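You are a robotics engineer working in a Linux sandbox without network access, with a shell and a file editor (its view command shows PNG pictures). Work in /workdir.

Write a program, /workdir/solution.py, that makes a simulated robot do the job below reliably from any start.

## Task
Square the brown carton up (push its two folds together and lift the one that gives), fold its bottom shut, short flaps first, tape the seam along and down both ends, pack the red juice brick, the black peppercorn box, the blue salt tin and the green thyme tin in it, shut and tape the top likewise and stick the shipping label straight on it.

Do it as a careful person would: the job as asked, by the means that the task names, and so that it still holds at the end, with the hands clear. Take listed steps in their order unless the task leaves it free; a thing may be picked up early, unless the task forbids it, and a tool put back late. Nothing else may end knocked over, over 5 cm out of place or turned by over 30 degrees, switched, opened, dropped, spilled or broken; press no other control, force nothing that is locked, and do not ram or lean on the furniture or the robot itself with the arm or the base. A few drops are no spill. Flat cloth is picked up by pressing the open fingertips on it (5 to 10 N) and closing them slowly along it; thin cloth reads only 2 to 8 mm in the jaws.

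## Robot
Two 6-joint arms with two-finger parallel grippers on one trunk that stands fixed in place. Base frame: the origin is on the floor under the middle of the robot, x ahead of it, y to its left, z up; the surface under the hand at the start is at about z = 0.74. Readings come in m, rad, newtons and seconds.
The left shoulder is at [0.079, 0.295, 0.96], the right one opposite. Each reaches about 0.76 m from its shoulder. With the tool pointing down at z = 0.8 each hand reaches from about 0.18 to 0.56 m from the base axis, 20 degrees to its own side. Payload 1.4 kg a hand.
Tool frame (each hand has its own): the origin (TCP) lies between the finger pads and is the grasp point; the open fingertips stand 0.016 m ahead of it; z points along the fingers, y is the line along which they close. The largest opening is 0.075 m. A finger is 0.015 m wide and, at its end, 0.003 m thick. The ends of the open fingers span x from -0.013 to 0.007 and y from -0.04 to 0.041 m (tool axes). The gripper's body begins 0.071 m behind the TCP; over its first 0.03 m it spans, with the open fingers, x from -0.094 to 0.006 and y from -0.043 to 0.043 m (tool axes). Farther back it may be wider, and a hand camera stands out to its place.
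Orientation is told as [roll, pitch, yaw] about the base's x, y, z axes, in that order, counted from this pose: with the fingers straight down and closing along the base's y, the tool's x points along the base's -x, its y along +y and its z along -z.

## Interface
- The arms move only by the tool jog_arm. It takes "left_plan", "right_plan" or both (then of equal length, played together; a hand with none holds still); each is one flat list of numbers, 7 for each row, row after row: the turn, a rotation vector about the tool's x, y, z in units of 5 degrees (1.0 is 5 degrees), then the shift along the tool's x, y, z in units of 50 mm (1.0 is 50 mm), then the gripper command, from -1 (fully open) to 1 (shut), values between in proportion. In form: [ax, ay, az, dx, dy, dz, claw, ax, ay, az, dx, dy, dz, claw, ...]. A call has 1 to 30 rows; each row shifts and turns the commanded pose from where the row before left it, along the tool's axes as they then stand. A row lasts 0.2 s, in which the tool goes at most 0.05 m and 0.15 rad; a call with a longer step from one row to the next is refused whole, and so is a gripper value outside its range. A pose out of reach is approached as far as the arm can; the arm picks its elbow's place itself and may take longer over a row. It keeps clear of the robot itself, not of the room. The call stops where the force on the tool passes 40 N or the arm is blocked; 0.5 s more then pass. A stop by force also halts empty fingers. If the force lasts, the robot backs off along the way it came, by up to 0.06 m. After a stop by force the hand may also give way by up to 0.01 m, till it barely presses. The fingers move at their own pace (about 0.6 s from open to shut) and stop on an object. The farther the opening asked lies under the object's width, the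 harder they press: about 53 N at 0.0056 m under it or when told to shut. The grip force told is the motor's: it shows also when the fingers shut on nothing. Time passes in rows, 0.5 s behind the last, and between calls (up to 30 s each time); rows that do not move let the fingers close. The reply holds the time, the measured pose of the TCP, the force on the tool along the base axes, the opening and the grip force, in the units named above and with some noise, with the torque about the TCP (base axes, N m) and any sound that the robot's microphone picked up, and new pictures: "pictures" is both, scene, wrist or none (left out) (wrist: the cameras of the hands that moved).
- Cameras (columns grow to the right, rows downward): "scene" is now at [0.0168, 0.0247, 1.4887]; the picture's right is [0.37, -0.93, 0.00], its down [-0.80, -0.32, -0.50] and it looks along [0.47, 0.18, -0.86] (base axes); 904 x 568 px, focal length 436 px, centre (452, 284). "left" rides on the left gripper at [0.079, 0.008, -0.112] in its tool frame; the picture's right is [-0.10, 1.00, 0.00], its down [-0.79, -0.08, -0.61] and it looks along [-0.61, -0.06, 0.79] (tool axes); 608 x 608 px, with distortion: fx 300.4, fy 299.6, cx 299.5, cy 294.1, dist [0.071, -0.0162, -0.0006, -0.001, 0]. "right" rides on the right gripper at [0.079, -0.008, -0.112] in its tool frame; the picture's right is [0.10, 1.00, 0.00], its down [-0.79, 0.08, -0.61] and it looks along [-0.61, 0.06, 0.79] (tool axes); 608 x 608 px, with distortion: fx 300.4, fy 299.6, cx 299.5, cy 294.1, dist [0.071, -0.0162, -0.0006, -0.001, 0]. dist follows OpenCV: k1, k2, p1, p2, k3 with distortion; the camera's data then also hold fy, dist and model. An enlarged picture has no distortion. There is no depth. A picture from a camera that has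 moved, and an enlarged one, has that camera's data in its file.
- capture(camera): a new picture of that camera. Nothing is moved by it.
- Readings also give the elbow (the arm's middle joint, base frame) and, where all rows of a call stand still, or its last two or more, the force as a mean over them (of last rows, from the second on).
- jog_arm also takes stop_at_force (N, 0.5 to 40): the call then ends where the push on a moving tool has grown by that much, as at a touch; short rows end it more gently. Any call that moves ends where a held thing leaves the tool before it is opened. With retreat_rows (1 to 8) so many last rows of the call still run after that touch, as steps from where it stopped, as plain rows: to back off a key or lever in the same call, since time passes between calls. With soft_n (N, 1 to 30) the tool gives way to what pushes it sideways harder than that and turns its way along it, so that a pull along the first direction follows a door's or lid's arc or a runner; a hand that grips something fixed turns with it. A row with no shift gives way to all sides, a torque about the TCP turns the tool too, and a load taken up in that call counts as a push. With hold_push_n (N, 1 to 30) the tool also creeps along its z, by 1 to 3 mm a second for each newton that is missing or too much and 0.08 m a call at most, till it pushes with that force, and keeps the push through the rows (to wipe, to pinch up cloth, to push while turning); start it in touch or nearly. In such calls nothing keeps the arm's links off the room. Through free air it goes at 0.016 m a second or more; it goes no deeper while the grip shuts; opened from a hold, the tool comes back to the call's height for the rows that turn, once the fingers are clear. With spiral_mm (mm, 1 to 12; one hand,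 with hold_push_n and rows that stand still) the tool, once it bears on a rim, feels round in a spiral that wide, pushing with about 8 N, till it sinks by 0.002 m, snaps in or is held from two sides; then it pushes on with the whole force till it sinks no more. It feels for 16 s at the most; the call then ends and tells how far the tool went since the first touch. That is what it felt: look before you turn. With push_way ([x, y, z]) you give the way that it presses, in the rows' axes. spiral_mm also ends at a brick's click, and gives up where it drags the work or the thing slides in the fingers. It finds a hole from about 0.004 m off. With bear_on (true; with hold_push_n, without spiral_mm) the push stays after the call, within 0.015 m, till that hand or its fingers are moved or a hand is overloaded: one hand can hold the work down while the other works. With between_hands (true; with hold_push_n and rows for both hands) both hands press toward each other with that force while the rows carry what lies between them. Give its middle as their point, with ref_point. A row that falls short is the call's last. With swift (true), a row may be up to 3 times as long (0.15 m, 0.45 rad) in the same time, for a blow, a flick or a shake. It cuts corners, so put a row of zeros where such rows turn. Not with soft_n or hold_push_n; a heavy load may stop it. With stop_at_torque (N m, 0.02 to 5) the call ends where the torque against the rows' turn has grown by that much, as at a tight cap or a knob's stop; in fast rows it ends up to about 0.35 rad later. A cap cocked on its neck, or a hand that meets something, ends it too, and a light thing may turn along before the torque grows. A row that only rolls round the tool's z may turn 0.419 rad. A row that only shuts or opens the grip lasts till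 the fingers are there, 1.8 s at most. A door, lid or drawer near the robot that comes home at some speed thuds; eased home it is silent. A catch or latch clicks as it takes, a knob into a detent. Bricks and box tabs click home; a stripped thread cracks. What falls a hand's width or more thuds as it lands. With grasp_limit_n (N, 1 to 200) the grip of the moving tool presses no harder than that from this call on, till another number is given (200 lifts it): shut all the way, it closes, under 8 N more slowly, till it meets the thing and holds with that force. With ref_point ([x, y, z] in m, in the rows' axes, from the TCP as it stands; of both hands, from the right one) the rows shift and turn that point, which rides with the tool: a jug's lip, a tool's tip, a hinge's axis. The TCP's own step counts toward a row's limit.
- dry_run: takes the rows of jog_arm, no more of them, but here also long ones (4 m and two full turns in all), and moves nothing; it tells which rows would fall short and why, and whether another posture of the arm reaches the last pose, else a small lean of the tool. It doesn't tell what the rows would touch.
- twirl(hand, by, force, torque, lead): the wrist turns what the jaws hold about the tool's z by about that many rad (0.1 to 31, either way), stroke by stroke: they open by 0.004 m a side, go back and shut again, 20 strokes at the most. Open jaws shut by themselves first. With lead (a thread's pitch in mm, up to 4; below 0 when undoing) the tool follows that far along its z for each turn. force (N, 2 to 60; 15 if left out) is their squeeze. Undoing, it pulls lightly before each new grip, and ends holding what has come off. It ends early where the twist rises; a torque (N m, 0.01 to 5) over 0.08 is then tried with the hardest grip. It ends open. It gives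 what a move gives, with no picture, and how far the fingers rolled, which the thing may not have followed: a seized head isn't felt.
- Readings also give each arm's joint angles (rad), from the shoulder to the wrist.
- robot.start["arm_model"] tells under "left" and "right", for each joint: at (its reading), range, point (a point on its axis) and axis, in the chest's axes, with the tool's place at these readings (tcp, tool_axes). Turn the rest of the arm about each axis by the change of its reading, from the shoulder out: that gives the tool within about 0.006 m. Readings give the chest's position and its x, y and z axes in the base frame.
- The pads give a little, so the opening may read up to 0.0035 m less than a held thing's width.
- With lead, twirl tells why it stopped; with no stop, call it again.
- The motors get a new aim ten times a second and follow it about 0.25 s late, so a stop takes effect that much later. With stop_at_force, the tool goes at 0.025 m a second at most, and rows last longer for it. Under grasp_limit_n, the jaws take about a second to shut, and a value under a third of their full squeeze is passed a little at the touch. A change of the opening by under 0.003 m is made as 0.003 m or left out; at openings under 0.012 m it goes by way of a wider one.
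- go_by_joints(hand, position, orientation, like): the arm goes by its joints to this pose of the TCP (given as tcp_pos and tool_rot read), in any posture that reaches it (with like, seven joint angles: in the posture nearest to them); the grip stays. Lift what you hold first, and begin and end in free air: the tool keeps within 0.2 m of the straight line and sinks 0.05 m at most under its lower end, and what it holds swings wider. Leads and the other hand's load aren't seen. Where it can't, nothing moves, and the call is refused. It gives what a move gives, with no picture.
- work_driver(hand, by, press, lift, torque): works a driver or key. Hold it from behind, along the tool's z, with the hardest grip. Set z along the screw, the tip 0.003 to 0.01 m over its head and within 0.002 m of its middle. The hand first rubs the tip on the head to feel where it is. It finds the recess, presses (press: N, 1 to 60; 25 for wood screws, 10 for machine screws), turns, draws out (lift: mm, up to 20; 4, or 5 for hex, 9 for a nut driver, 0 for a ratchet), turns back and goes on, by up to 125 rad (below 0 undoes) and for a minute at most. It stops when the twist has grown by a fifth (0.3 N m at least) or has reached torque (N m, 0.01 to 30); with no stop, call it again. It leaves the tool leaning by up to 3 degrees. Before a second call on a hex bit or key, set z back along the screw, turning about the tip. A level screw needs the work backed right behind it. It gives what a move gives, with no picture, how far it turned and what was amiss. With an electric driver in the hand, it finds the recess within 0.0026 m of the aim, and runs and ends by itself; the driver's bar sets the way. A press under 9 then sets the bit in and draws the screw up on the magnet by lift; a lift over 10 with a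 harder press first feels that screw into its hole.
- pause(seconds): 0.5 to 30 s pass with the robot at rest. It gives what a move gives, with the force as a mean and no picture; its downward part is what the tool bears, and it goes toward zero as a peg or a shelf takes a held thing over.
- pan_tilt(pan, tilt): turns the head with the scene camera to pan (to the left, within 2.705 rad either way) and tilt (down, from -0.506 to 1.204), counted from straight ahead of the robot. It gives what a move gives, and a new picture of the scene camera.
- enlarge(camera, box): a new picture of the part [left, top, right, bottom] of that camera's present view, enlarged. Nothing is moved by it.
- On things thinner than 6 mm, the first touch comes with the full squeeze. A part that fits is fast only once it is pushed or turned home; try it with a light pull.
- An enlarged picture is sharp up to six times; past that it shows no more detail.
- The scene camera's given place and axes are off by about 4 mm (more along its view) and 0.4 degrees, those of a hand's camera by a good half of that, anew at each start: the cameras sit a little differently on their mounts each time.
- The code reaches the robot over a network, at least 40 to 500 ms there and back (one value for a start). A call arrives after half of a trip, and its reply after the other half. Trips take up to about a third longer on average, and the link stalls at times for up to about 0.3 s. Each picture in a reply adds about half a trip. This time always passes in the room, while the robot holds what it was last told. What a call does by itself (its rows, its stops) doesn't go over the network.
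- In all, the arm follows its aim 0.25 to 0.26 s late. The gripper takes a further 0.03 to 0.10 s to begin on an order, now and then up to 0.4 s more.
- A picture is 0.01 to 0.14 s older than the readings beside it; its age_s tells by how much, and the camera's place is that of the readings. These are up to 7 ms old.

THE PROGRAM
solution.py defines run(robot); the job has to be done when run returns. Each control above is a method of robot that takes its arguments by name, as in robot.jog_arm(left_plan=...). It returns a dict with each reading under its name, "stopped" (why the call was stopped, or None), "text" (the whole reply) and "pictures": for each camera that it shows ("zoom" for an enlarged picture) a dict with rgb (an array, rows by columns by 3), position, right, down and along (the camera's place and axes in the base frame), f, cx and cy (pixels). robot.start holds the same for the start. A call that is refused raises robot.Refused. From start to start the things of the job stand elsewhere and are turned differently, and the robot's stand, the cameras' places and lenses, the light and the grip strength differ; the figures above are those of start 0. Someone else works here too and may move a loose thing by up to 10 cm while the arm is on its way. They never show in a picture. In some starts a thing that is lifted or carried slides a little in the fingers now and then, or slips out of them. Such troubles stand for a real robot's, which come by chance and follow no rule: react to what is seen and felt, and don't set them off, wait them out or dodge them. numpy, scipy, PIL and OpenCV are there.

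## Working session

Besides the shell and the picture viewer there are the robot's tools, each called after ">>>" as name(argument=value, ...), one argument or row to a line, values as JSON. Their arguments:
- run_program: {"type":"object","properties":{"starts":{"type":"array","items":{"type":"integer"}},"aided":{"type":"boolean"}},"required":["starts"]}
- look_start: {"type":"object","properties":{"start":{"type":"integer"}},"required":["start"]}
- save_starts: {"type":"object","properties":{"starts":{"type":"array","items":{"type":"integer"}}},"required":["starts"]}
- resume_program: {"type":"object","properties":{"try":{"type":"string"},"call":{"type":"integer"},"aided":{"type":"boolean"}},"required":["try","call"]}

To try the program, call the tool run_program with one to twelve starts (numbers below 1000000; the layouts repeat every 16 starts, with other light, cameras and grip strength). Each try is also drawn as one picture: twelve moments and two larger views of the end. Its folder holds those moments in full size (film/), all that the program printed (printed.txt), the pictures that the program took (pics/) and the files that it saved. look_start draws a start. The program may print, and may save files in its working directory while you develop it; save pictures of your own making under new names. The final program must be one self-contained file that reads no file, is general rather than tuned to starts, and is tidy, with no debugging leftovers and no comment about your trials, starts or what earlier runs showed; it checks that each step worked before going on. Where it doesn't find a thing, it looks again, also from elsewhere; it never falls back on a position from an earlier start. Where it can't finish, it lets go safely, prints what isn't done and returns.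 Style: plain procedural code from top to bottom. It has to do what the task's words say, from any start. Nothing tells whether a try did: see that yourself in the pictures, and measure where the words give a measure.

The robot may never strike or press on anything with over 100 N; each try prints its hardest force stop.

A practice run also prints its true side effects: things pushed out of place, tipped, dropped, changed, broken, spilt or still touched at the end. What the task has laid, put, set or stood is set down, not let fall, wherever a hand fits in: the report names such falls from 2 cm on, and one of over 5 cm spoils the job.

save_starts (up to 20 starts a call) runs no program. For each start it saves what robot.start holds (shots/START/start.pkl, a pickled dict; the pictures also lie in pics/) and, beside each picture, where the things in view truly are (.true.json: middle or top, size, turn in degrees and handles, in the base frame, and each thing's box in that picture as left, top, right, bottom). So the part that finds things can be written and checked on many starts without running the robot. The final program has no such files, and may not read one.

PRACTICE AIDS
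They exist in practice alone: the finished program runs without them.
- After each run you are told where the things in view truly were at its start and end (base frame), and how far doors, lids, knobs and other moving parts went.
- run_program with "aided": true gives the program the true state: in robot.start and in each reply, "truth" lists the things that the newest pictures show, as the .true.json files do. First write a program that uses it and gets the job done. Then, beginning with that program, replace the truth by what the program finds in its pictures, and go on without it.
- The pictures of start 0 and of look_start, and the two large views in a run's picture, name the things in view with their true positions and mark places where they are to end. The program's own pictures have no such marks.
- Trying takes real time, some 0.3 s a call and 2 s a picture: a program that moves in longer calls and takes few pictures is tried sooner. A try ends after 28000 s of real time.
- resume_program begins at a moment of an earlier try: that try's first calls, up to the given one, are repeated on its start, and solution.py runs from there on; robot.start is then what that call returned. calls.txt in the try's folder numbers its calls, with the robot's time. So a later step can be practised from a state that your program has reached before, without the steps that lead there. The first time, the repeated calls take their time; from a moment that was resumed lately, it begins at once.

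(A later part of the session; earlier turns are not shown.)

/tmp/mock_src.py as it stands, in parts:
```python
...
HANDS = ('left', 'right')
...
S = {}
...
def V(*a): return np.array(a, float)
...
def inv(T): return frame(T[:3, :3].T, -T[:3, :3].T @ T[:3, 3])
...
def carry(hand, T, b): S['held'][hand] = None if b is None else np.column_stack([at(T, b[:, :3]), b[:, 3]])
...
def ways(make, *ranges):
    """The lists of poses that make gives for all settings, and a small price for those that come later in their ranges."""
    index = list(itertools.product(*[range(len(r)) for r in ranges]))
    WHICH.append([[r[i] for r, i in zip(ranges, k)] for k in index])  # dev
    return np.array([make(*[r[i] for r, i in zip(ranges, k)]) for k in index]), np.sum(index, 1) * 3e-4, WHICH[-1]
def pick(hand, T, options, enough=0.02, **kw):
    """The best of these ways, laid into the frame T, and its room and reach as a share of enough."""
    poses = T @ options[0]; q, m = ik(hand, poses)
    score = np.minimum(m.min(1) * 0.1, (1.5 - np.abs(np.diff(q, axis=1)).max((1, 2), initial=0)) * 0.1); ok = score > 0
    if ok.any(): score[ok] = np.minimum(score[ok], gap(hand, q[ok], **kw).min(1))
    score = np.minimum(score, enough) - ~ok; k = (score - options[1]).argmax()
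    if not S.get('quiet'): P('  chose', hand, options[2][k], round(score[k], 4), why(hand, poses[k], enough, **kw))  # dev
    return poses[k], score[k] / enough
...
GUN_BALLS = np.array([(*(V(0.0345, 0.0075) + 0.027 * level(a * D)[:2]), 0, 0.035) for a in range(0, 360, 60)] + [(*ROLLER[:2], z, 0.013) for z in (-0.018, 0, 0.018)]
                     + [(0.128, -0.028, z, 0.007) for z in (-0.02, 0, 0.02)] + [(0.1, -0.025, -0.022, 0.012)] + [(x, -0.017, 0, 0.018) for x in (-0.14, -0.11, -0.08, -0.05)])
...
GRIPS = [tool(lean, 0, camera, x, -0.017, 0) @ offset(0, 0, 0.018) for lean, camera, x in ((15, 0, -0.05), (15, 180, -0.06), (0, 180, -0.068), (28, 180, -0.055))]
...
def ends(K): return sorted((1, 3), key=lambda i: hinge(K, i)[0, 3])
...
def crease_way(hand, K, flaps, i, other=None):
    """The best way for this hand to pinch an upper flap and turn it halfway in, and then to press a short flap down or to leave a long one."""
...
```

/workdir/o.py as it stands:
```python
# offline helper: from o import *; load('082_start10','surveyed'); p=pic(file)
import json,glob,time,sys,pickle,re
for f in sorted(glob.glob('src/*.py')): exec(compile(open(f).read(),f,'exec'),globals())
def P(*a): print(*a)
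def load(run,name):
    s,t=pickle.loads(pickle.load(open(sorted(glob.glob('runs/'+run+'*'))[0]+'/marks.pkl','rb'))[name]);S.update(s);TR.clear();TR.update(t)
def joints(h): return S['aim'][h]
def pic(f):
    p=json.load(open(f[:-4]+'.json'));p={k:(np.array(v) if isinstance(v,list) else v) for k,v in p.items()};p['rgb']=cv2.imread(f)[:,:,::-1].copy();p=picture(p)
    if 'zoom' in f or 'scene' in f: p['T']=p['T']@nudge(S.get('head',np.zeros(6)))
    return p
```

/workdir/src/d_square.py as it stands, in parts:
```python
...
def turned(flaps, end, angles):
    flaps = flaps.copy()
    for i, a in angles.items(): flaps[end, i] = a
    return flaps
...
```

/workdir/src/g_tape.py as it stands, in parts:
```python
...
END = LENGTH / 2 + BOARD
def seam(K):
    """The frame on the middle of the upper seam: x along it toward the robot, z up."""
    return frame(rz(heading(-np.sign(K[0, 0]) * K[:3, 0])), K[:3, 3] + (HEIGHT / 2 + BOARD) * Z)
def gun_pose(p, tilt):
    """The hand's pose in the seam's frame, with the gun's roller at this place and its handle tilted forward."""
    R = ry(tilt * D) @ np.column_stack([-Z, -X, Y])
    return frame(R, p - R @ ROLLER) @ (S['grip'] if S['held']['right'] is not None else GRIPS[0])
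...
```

```bash
cd /workdir && grep -n -E "^   T|MARK|BEGIN|move " runs/102_start59/log.txt | sed -E 's/\(\[.*\)//' | awk '{k=$0; sub(/^[0-9]+:/,"",k); f=""; if (match(k,/ftf:-?[0-9]+/)) f=substr(k,RSTART,RLENGTH); if (k ~ /MARK|BEGIN|move /) print $0; else if (f!=last && f!="") {print $0; last=f}}' | cut -c1-120 | head -50; echo; for r in runs/10[12]_start*; do echo -n "${r#runs/} "; awk '/MARK s4/{print p; exit} /measured/{p=$0}' $r/log.txt | sed -E 's/.*skew [0-9.]+ //' | tr '\n' ' '; awk '/MARK filled/{print p; exit} /measured/{p=$0}' $r/log.txt | sed -E 's/.*skew [0-9.]+ //' | tr '\n' ' '; echo; done
```

```text
1:BEGIN finding the things 0 0
59:MARK s1 89
60:BEGIN making room 89 148
111:MARK s2 107
112:BEGIN squaring the carton up 107 202
259:   T lead 72 0  bbf:-81 ftf:4 lw:61 rw:61
289:MARK s3 203
290:BEGIN standing it bottom up 203 398
301:  move left [ 0.405 -0.005  0.868] 155 1.0
319:MARK s4 217
320:BEGIN folding the bottom 217 456
391:MARK creased0 251
471:MARK locked0 290
526:MARK s5 324
527:BEGIN taping the bottom 324 664
538:  move left [ 0.405 -0.005  0.868] 155 0.6
549:   T down  bbf:41 fbf:40 ftf:6 lbf:86 lw:90 rbf:86 rw:90
746:MARK s6 433
747:BEGIN turning the carton over 433 872
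801:MARK tipped 456
813:  move right [ 0.435 -0.045  0.795] -25 0.9
831:MARK s7 470
832:BEGIN packing 470 978
852:   T fold  btf:-31 fbf:90 ftf:5 lw:90 rbf:90 rw:90
870:   T fold  bbf:90 btf:-94 fbf:90 ftf:6 lw:90 rw:90
926:MARK spread 517
1105:MARK filled 628
1151:MARK s8 651
1152:BEGIN folding the top 651 1313
1180:  move left [ 0.435 -0.045  0.795] -25 1.0

101_start32 [[0, 0, -46, 2], [1, 0, 0, 0]] [[90, 90, 90, 90], [5, 1, -47, -53]] 
101_start33 [[8, 0, -51, 1], [7, -1, -1, 0]] [[90, 90, 90, 90], [-46, -56, 1, 1]] 
101_start35 [[6, 0, -48, 1], [6, 0, 1, 0]] 
101_start37 [[8, 0, -45, 2], [5, -1, 0, 0]] [[90, 90, 90, 90], [8, 0, -48, -55]] 
101_start38 [[4, 0, -47, 3], [3, -1, -1, 0]] [[90, 90, 90, 90], [-44, -50, 2, 2]] 
101_start39 [[1, 0, -50, 2], [1, -2, 0, 0]] 
101_start42 [[0, 0, -47, 2], [1, 0, -1, 1]] [[90, 90, 90, 90], [-47, -55, 1, 1]] 
101_start43 [[1, 0, -47, 1], [2, -1, -1, 0]] [[90, 90, 90, 90], [-47, -44, 1, 1]] 
101_start44 [[0, 0, -44, 1], [1, -1, 0, 0]] [[90, 90, 90, 90], [-47, -55, 0, 2]] 
101_start45 [[1, 0, -47, 1], [1, 1, -1, 0]] 
101_start46 [[1, 0, -45, 1], [2, -1, -2, 0]] [[90, 90, 90, 90], [-46, -50, 7, 1]] 
101_start47 [[1, 0, -46, 1], [1, -1, -1, 0]] [[90, 90, 90, 90], [-46, -44, 7, 1]] 
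102_start48 [[0, 0, -47, 2], [2, -1, 3, 0]] 
102_start49 [[7, 0, -45, 3], [6, -1, 0, 0]] 
102_start51 [[1, 0, -47, 2], [2, 0, 0, 0]] 
102_start52 [[2, 0, -45, 0], [1, 1, -1, 0]] [[90, 90, 90, 90], [-44, -53, 6, -1]] 
102_start53 [[7, 0, -45, 1], [7, -1, 0, 0]] [[90, 90, 90, 90], [0, 0, -48, -47]] 
102_start54 [[1, 0, -47, 1], [2, -1, 0, 0]] [[90, 90, 90, 90], [-50, -44, 1, 0]] 
102_start55 [[2, 0, -47, 0], [2, -1, -1, 0]] 
102_start58 [[1, 0, -46, -1], [1, -1, -1, 0]] [[90, 90, 90, 90], [1, -2, -47, -48]] 
102_start59 [[0, 0, -45, 2], [1, -1, -1, 0]] [[90, 90, 90, 90], [6, 0, -47, -55]] 
102_start60 [[0, 0, -46, 2], [1, -1, -1, 0]] [[90, 90, 90, 90], [0, -3, -43, -53]] 
102_start61 [[0, 0, -45, 1], [1, -1, -1, 0]] [[90, 90, 90, 90], [1, -2, -47, -56]] 
102_start62 [[1, -1, -45, 0], [1, -1, -1, 0]] [[90, 90, 90, 90], [-46, -47, 12, -2]] 
```

```bash
cd /workdir && sed -n 1296,1318p runs/102_start52/log.txt | cut -c1-200 | grep -v '^       l'; echo; sed -n 1392,1413p runs/102_start61/log.txt | cut -c1-200 | grep -v '^       l'; echo; sed -n 246,260p runs/102_start58/log.txt | cut -c1-200 | grep -v '^       l'
```

```text
#706 t=1269.3 l p=[ 0.3357 -0.051   0.885 ] F=[ 23.1 -67.6 -26.2] o=0.0026 left hand out of reach, approached as far as the arm can: row 1 (row 1: the arm would meet the robot's body; short by 0.003 m
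!! None
   ft [-0.5, -1.3, 7.7] [0.5, 2.8, 6.9]
#707 t=1270.5 l p=[ 0.3357 -0.0511  0.885 ] F=[ 22.7 -66.8 -25.6] o=0.0026
   T turn ([0.458, 0.023, 0.795], -21.0, 90) bbf:90 btf:46 ftf:90 lbf:90 ltf:90 lw:88 rbf:90 rtf:90 rw:88
#708 t=1273.2 r p=[ 0.4538 -0.001   0.9194] F=[ 0.1  0.5 -0.6] o=0.0000
#709 t=1276.6 r p=[ 0.4246 -0.0686  0.915 ] F=[ 0.1  0.3 -1.9] o=0.0000
#710 t=1278.0 r p=[ 0.4287 -0.0672  0.8946] F=[ 0.1  0.6 -4. ] o=0.0000
#711 t=1279.1 r p=[ 0.4295 -0.066   0.8902] F=[-0.4 -0.3 -4. ] o=0.0000
#712 t=1280.3 r p=[ 0.4324 -0.0631  0.88  ] F=[-0.5 -0.3 -7.2] o=0.0000
   T both ([0.458, 0.023, 0.795], -21.0, 90) bbf:90 btf:47 ftf:52 lbf:90 ltf:89 lw:88 rbf:90 rtf:89 rw:88
#713 t=1282.1 l p=[ 0.3351 -0.0555  0.887 ] F=[ 18.2 -56.8 -11.7] o=0.0026
#714 t=1283.1 l p=[ 0.3311 -0.0601  0.89  ] F=[ 15.2 -50.6  -7.5] o=0.0139
#715 t=1284.5 l p=[ 0.3273 -0.0349  0.9084] F=[ 17.3 -58.5  -9.5] o=0.0139
#716 t=1286.3 r p=[ 0.4351 -0.0646  0.8426] F=[-1.2 -0.2 -9.7] o=0.0000 stopped in row 4 (right hand): the force on the tool passed its limit at 40 N (the readings are from after the stop); the comman
!! stopped in row 4 (right hand): the force on the tool passed its limit at 40 N (the readings are from after the stop); the commanded pose is now the measured one (array([0.45, 0.66, 1.37, 1.  , 0.09
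   ft [-0.2, -0.3, -1.3] [3.7, 2.0, 2.3]
TROUBLE stopped in row 4 (right hand): the force on the tool passed its limit at 40 N (the readings are from after the stop); the commanded pose is now the measured one
sync right [ 0.1  0.  -0. ] 1287.3 t: 1287.3
left_tcp_pos: [0.3151, -0.0367, 0.9316]

#769 t=1178.2 l p=[ 0.3456 -0.0384  0.8748] F=[ 0.1 -0.2 -6.1] o=0.0027
   T turn ([0.408, -0.126, 0.795], 153.0, 90) bbf:90 btf:89 fbf:90 ftf:58 lbf:90 ltf:90 lw:88 rbf:90 rtf:90 rw:88
#770 t=1179.6 l p=[ 0.3476 -0.0343  0.8648] F=[ 0.1  0.6 -6. ] o=0.0027
   T turn ([0.408, -0.126, 0.795], 153.0, 90) bbf:90 btf:89 fbf:90 ftf:70 lbf:90 ltf:90 lw:88 rbf:90 rtf:90 rw:88
#771 t=1182.2 r p=[ 0.4853 -0.0151  0.9219] F=[ 0.1  0.3 -1.2] o=0.0000
#772 t=1184.0 r p=[ 0.4289 -0.0702  0.8991] F=[ 0.2 -0.4  2.4] o=0.0000
#773 t=1185.0 r p=[ 0.4319 -0.0708  0.8877] F=[0.2 0.1 1.2] o=0.0000
#774 t=1185.7 r p=[ 0.4306 -0.0717  0.8841] F=[ 0.  -0.   1.6] o=0.0000
#775 t=1187.1 r p=[ 0.4283 -0.0749  0.8681] F=[ 0.2  0.6 -5.5] o=0.0000
   T both ([0.408, -0.125, 0.795], 153.0, 90) bbf:90 btf:77 fbf:90 ftf:70 lbf:90 ltf:89 lw:88 rbf:90 rtf:89 rw:88
#776 t=1188.7 l p=[ 0.3483 -0.0344  0.8672] F=[ 0.9 -0.   0.6] o=0.0027
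#777 t=1189.6 l p=[ 0.3476 -0.0348  0.8717] F=[ 1.3 -1.6 -1.2] o=0.0135
#778 t=1190.8 l p=[0.3588 0.0071 0.8833] F=[ 0.9 -1.8 -0.4] o=0.0137
#779 t=1192.4 r p=[ 0.4319 -0.0607  0.8531] F=[  0.4  -1.  -13.7] o=0.0000 stopped in row 4 (right hand): the force on the tool passed its limit at 40 N (the readings are from after the stop); the com
!! stopped in row 4 (right hand): the force on the tool passed its limit at 40 N (the readings are from after the stop); the commanded pose is now the measured one (array([0.46, 0.65, 1.4 , 0.97, 0.04
   ft [-0.8, 0.2, 2.1] [3.9, 2.2, 4.3]
TROUBLE stopped in row 4 (right hand): the force on the tool passed its limit at 40 N (the readings are from after the stop); the commanded pose is now the measured one
sync left [ 0.1 -0.3 -0.2] 1193.2 t: 1193.2
left_tcp_pos: [0.3568, 0.0164, 0.8831]

   T lead 102 0 ([0.495, -0.078, 0.742], -81.0, 0) bbf:-84 lw:102 rw:102
#178 t=280.6 l p=[ 0.3851 -0.1626  0.7384] F=[  0.5   0.2 -12.9] o=0.0000 | r p=[ 0.4519 -0.2059  0.935 ] F=[-0.3  0.3 -3.8] o=0.0026
   T back ([0.495, -0.078, 0.742], -81.0, 0) bbf:-83 lw:56 rw:56
#179 t=282.9 l p=[ 0.3893 -0.1607  0.7458] F=[ 0.8 -0.5 -0.3] o=0.0000
#180 t=284.6 l p=[ 0.3295 -0.1567  0.8015] F=[-1.7  0.3  2. ] o=0.0000
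#181 t=291.0 l p=[0.4464 0.0539 0.8173] F=[ 1.  -0.9 -1.3] o=0.0000
#182 t=292.9 l p=[0.4558 0.0484 0.769 ] F=[ 12.7 -20.5 -19.8] o=0.0000
#183 t=294.0 l p=[0.458  0.051  0.7702] F=[ 20.7 -33.6 -32.2] o=0.0000 stopped in row 2 (left hand): the force on the tool passed its limit at 42 N (the readings are from after the stop); the commande
!! stopped in row 2 (left hand): the force on the tool passed its limit at 42 N (the readings are from after the stop); the commanded pose is now the measured one (array([-0.47,  0.67,  2.31, -0.66, -
   ft [-1.3, -0.9, 2.1] [0.4, 0.1, -0.2]
TROUBLE stopped in row 2 (left hand): the force on the tool passed its limit at 42 N (the readings are from after the stop); the commanded pose is now the measured one
sync left [ 0.1 -0.1 -0.1] 294.9 t: 294.9
left_tcp_pos: [0.4424, 0.0516, 0.7954]
```

```bash
cd /workdir && cat > t3.py <<'EOF'
from o import *
load('102_start59','filled'); S['quiet']=True; S['things'].pop('packed',None)
K=S['K']; near=ends(K)[0]
for a in (-55,-45,-35,-28,-20,-10,0):
    f=turned(S['flaps'],1,{near:a*D})
    print(a,[round(crease_way(h,K,f,near)[1],2) for h in HANDS])
# taping tilt margins
for run,mark in (('102_start59','filled'),('102_start54','s9'),('102_start61','s9'),('102_start52','s9'),('102_start59','s5')):
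    load(run,mark); S['quiet']=True; K=S['K']; H=seam(K); r=END+0.012; S['held']['right']=None; carry('right', inv(GRIPS[0]), GUN_BALLS); out=[]
    for tilt in (52,56,60,64):
        way=[gun_pose(V(x,0,z),tilt) for x,z in ((r,0.012),(r,-0.06),(r+0.01,-0.02))]
        S['grip']=GRIPS[0]
        out.append(round(pick('right',H,ways(lambda:way),0.03,width=0.022,skip=['carton','arm'])[1]*0.03,3))
    print(run,mark,np.round(K[:3,3],3),out)
EOF
python t3.py
```

```text
-55 [np.float64(-87.41), np.float64(0.81)]
-45 [np.float64(-87.41), np.float64(0.81)]
-35 [np.float64(-87.41), np.float64(0.81)]
-28 [np.float64(-87.41), np.float64(0.81)]
-20 [np.float64(-87.41), np.float64(0.81)]
-10 [np.float64(-87.41), np.float64(0.81)]
0 [np.float64(-87.41), np.float64(0.81)]
102_start59 filled [ 0.436 -0.039  0.795] [np.float64(0.011), np.float64(0.002), np.float64(-0.007), np.float64(-0.018)]
102_start54 s9 [ 0.447 -0.01   0.795] [np.float64(0.019), np.float64(0.009), np.float64(-0.002), np.float64(-0.015)]
102_start61 s9 [ 0.444 -0.039  0.795] [np.float64(0.011), np.float64(0.002), np.float64(-0.008), np.float64(-0.018)]
102_start52 s9 [ 0.454 -0.033  0.795] [np.float64(0.016), np.float64(0.007), np.float64(-0.004), np.float64(-0.018)]
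102_start59 s5 [ 0.303 -0.078  0.868] [np.float64(-1.052), np.float64(-0.07), np.float64(-0.079), np.float64(-0.082)]
```

```bash
cd /workdir && sed -n 1278,1297p runs/102_start52/log.txt | cut -c1-420 | grep -v '^       l'; grep -h "out of reach" runs/10[12]_start*/log.txt | grep '^#' | sed -E 's/^#([0-9]+) t=[0-9.]+ /\1 /; s/ hand out of reach, approached as far as the arm can//' | cut -c1-260
```

```text
   T turn ([0.458, 0.024, 0.795], -20.0, 90) bbf:90 btf:14 ftf:89 lbf:90 ltf:90 lw:88 rbf:90 rtf:90 rw:88
#701 t=1263.4 l p=[ 0.331  -0.0644  0.8944] F=[-1.9  0.3 -6.2] o=0.0026
   T turn ([0.458, 0.024, 0.795], -20.0, 90) bbf:90 btf:28 ftf:89 lbf:90 ltf:90 lw:88 rbf:90 rtf:90 rw:88
#702 t=1265.0 l p=[ 0.3347 -0.0532  0.8873] F=[-0.8 -0.1 -5.8] o=0.0026
   T turn ([0.458, 0.023, 0.795], -21.0, 90) bbf:90 btf:43 ftf:90 lbf:90 ltf:90 lw:88 rbf:90 rtf:90 rw:88
#703 t=1266.2 l p=[ 0.3356 -0.0511  0.8851] F=[  7.2 -27.7 -10. ] o=0.0026 left hand out of reach, approached as far as the arm can: row 2 (row 2: the arm would meet the robot's body; short by 0.003 m and 0.052 rad)
!! None
   ft [-0.8, -2.2, 7.4] [0.6, 1.9, 8.1]
#704 t=1267.2 l p=[ 0.3356 -0.0511  0.8851] F=[  7.2 -27.7 -10. ] o=0.0026 left hand out of reach, approached as far as the arm can: row 1 (row 1: the arm would meet the robot's body; short by 0.004 m and 0.07 rad)
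!! None
   ft [0.2, -2.2, 7.1] [0.5, 2.1, 6.7]
#705 t=1268.2 l p=[ 0.3357 -0.051   0.885 ] F=[  7.1 -27.6  -9.9] o=0.0026 left hand out of reach, approached as far as the arm can: row 1 (row 1: the arm would meet the robot's body; short by 0.003 m and 0.07 rad)
!! None
   ft [-0.4, -1.3, 7.5] [0.7, 3.0, 7.3]
   T turn ([0.458, 0.023, 0.795], -21.0, 90) bbf:90 btf:46 ftf:90 lbf:90 ltf:90 lw:88 rbf:90 rtf:90 rw:88
#706 t=1269.3 l p=[ 0.3357 -0.051   0.885 ] F=[ 23.1 -67.6 -26.2] o=0.0026 left hand out of reach, approached as far as the arm can: row 1 (row 1: the arm would meet the robot's body; short by 0.003 m and 0.052 rad)
388 r p=[ 0.2249 -0.5119  0.7554] F=[-2.3 -0.6 -2.2] o=0.0459 right: row 1 (row 1: the arm can't take that pose from this posture; short by 0.0 m and 0.052 rad)
726 l p=[ 0.3417 -0.0795  0.8992] F=[-0.  -3.4 -8.7] o=0.0026 left: row 7 (row 7: the arm would meet the robot's body; short by 0.011 m and 0.035 rad)
199 r p=[ 0.4287 -0.0157  0.9286] F=[-1.5 -3.7  0.3] o=0.0297 right: row 1 (row 1: the arm can't take that pose from this posture; short by 0.0 m and 0.07 rad)
203 r p=[ 0.3991 -0.133   0.9278] F=[ 3.1  1.2 -3.1] o=0.0297 right: row 1 (row 1: the arm can't take that pose from this posture; short by 0.0 m and 0.052 rad)
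702 l p=[ 0.3432 -0.0778  0.8984] F=[ 1.5 -5.7 -9.1] o=0.0026 left: row 5 (row 5: the arm would meet the robot's body; short by 0.011 m and 0.035 rad)
686 l p=[ 0.3413 -0.0523  0.9007] F=[-0.5 -3.9 -8.2] o=0.0025 left: row 6 (row 6: the arm would meet the robot's body; short by 0.011 m and 0.052 rad)
687 l p=[ 0.3364 -0.0859  0.9025] F=[  5.7  -9.4 -11.9] o=0.0024 left: row 4 (row 4: the arm would meet the robot's body; short by 0.012 m and 0.035 rad)
689 l p=[ 0.3386 -0.0797  0.9014] F=[ 16.5 -21.1 -15.7] o=0.0024 left: row 1 (row 1: the arm would meet the robot's body; short by 0.003 m and 0.017 rad)
690 l p=[ 0.3386 -0.0797  0.9014] F=[ 16.5 -21.1 -15.7] o=0.0024 left: row 1 (row 1: the arm would meet the robot's body; short by 0.01 m and 0.052 rad)
691 l p=[ 0.3386 -0.0796  0.9015] F=[ 16.6 -21.2 -15.8] o=0.0024 left: row 1 (row 1: the arm would meet the robot's body; short by 0.01 m and 0.052 rad)
692 l p=[ 0.3386 -0.0796  0.9015] F=[ 16.6 -21.2 -15.8] o=0.0024 left: row 1 (row 1: the arm would meet the robot's body; short by 0.009 m and 0.052 rad)
705 l p=[0.2926 0.3086 1.2235] F=[ 41.9  -4.2 -45.2] o=0.0136 left: row 16 (row 16: joint 4 at its end (1 is at the shoulder); short by 0.006 m and 0.017 rad)
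220 r p=[ 0.4074 -0.1254  0.9268] F=[-0.  -3.8 -0.7] o=0.0296 right: row 1 (row 1: the arm can't take that pose from this posture; short by 0.0 m and 0.07 rad)
541 l p=[ 0.3986 -0.0993  0.9693] F=[-0.7 -2.6 -2.7] o=0.0494 left: row 13 (row 13: the arm would meet the other arm; short by 0.004 m and 0.017 rad) the left forearm leant on something, up to 7 N
544 l p=[ 0.393  -0.0987  0.9241] F=[ -0.3  -1.  -16.5] o=0.0494 left: row 3 (row 3: the arm would meet the other arm; short by 0.004 m and 0.017 rad)
546 r p=[0.2392 0.0664 1.073 ] F=[-1.5 -1.5  1.1] o=0.0219 | l p=[ 0.3923 -0.0973  0.9211] F=[ -0.3  -1.  -16. ] o=0.0494 right: row 3 (row 3: the arm would meet the other arm; short by 0.006 m and 0.035 rad)
203 r p=[ 0.4506 -0.0586  0.9306] F=[-2.5 -2.   0.5] o=0.0297 right: row 1 (row 1: the arm can't take that pose from this posture; short by 0.0 m and 0.07 rad)
703 l p=[ 0.3356 -0.0511  0.8851] F=[  7.2 -27.7 -10. ] o=0.0026 left: row 2 (row 2: the arm would meet the robot's body; short by 0.003 m and 0.052 rad)
704 l p=[ 0.3356 -0.0511  0.8851] F=[  7.2 -27.7 -10. ] o=0.0026 left: row 1 (row 1: the arm would meet the robot's body; short by 0.004 m and 0.07 rad)
705 l p=[ 0.3357 -0.051   0.885 ] F=[  7.1 -27.6  -9.9] o=0.0026 left: row 1 (row 1: the arm would meet the robot's body; short by 0.003 m and 0.07 rad)
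706 l p=[ 0.3357 -0.051   0.885 ] F=[ 23.1 -67.6 -26.2] o=0.0026 left: row 1 (row 1: the arm would meet the robot's body; short by 0.003 m and 0.052 rad)
199 r p=[0.4277 0.0248 0.9276] F=[ 0.7 -2.4 -0.3] o=0.0296 right: row 1 (row 1: the arm can't take that pose from this posture; short by 0.0 m and 0.052 rad)
```

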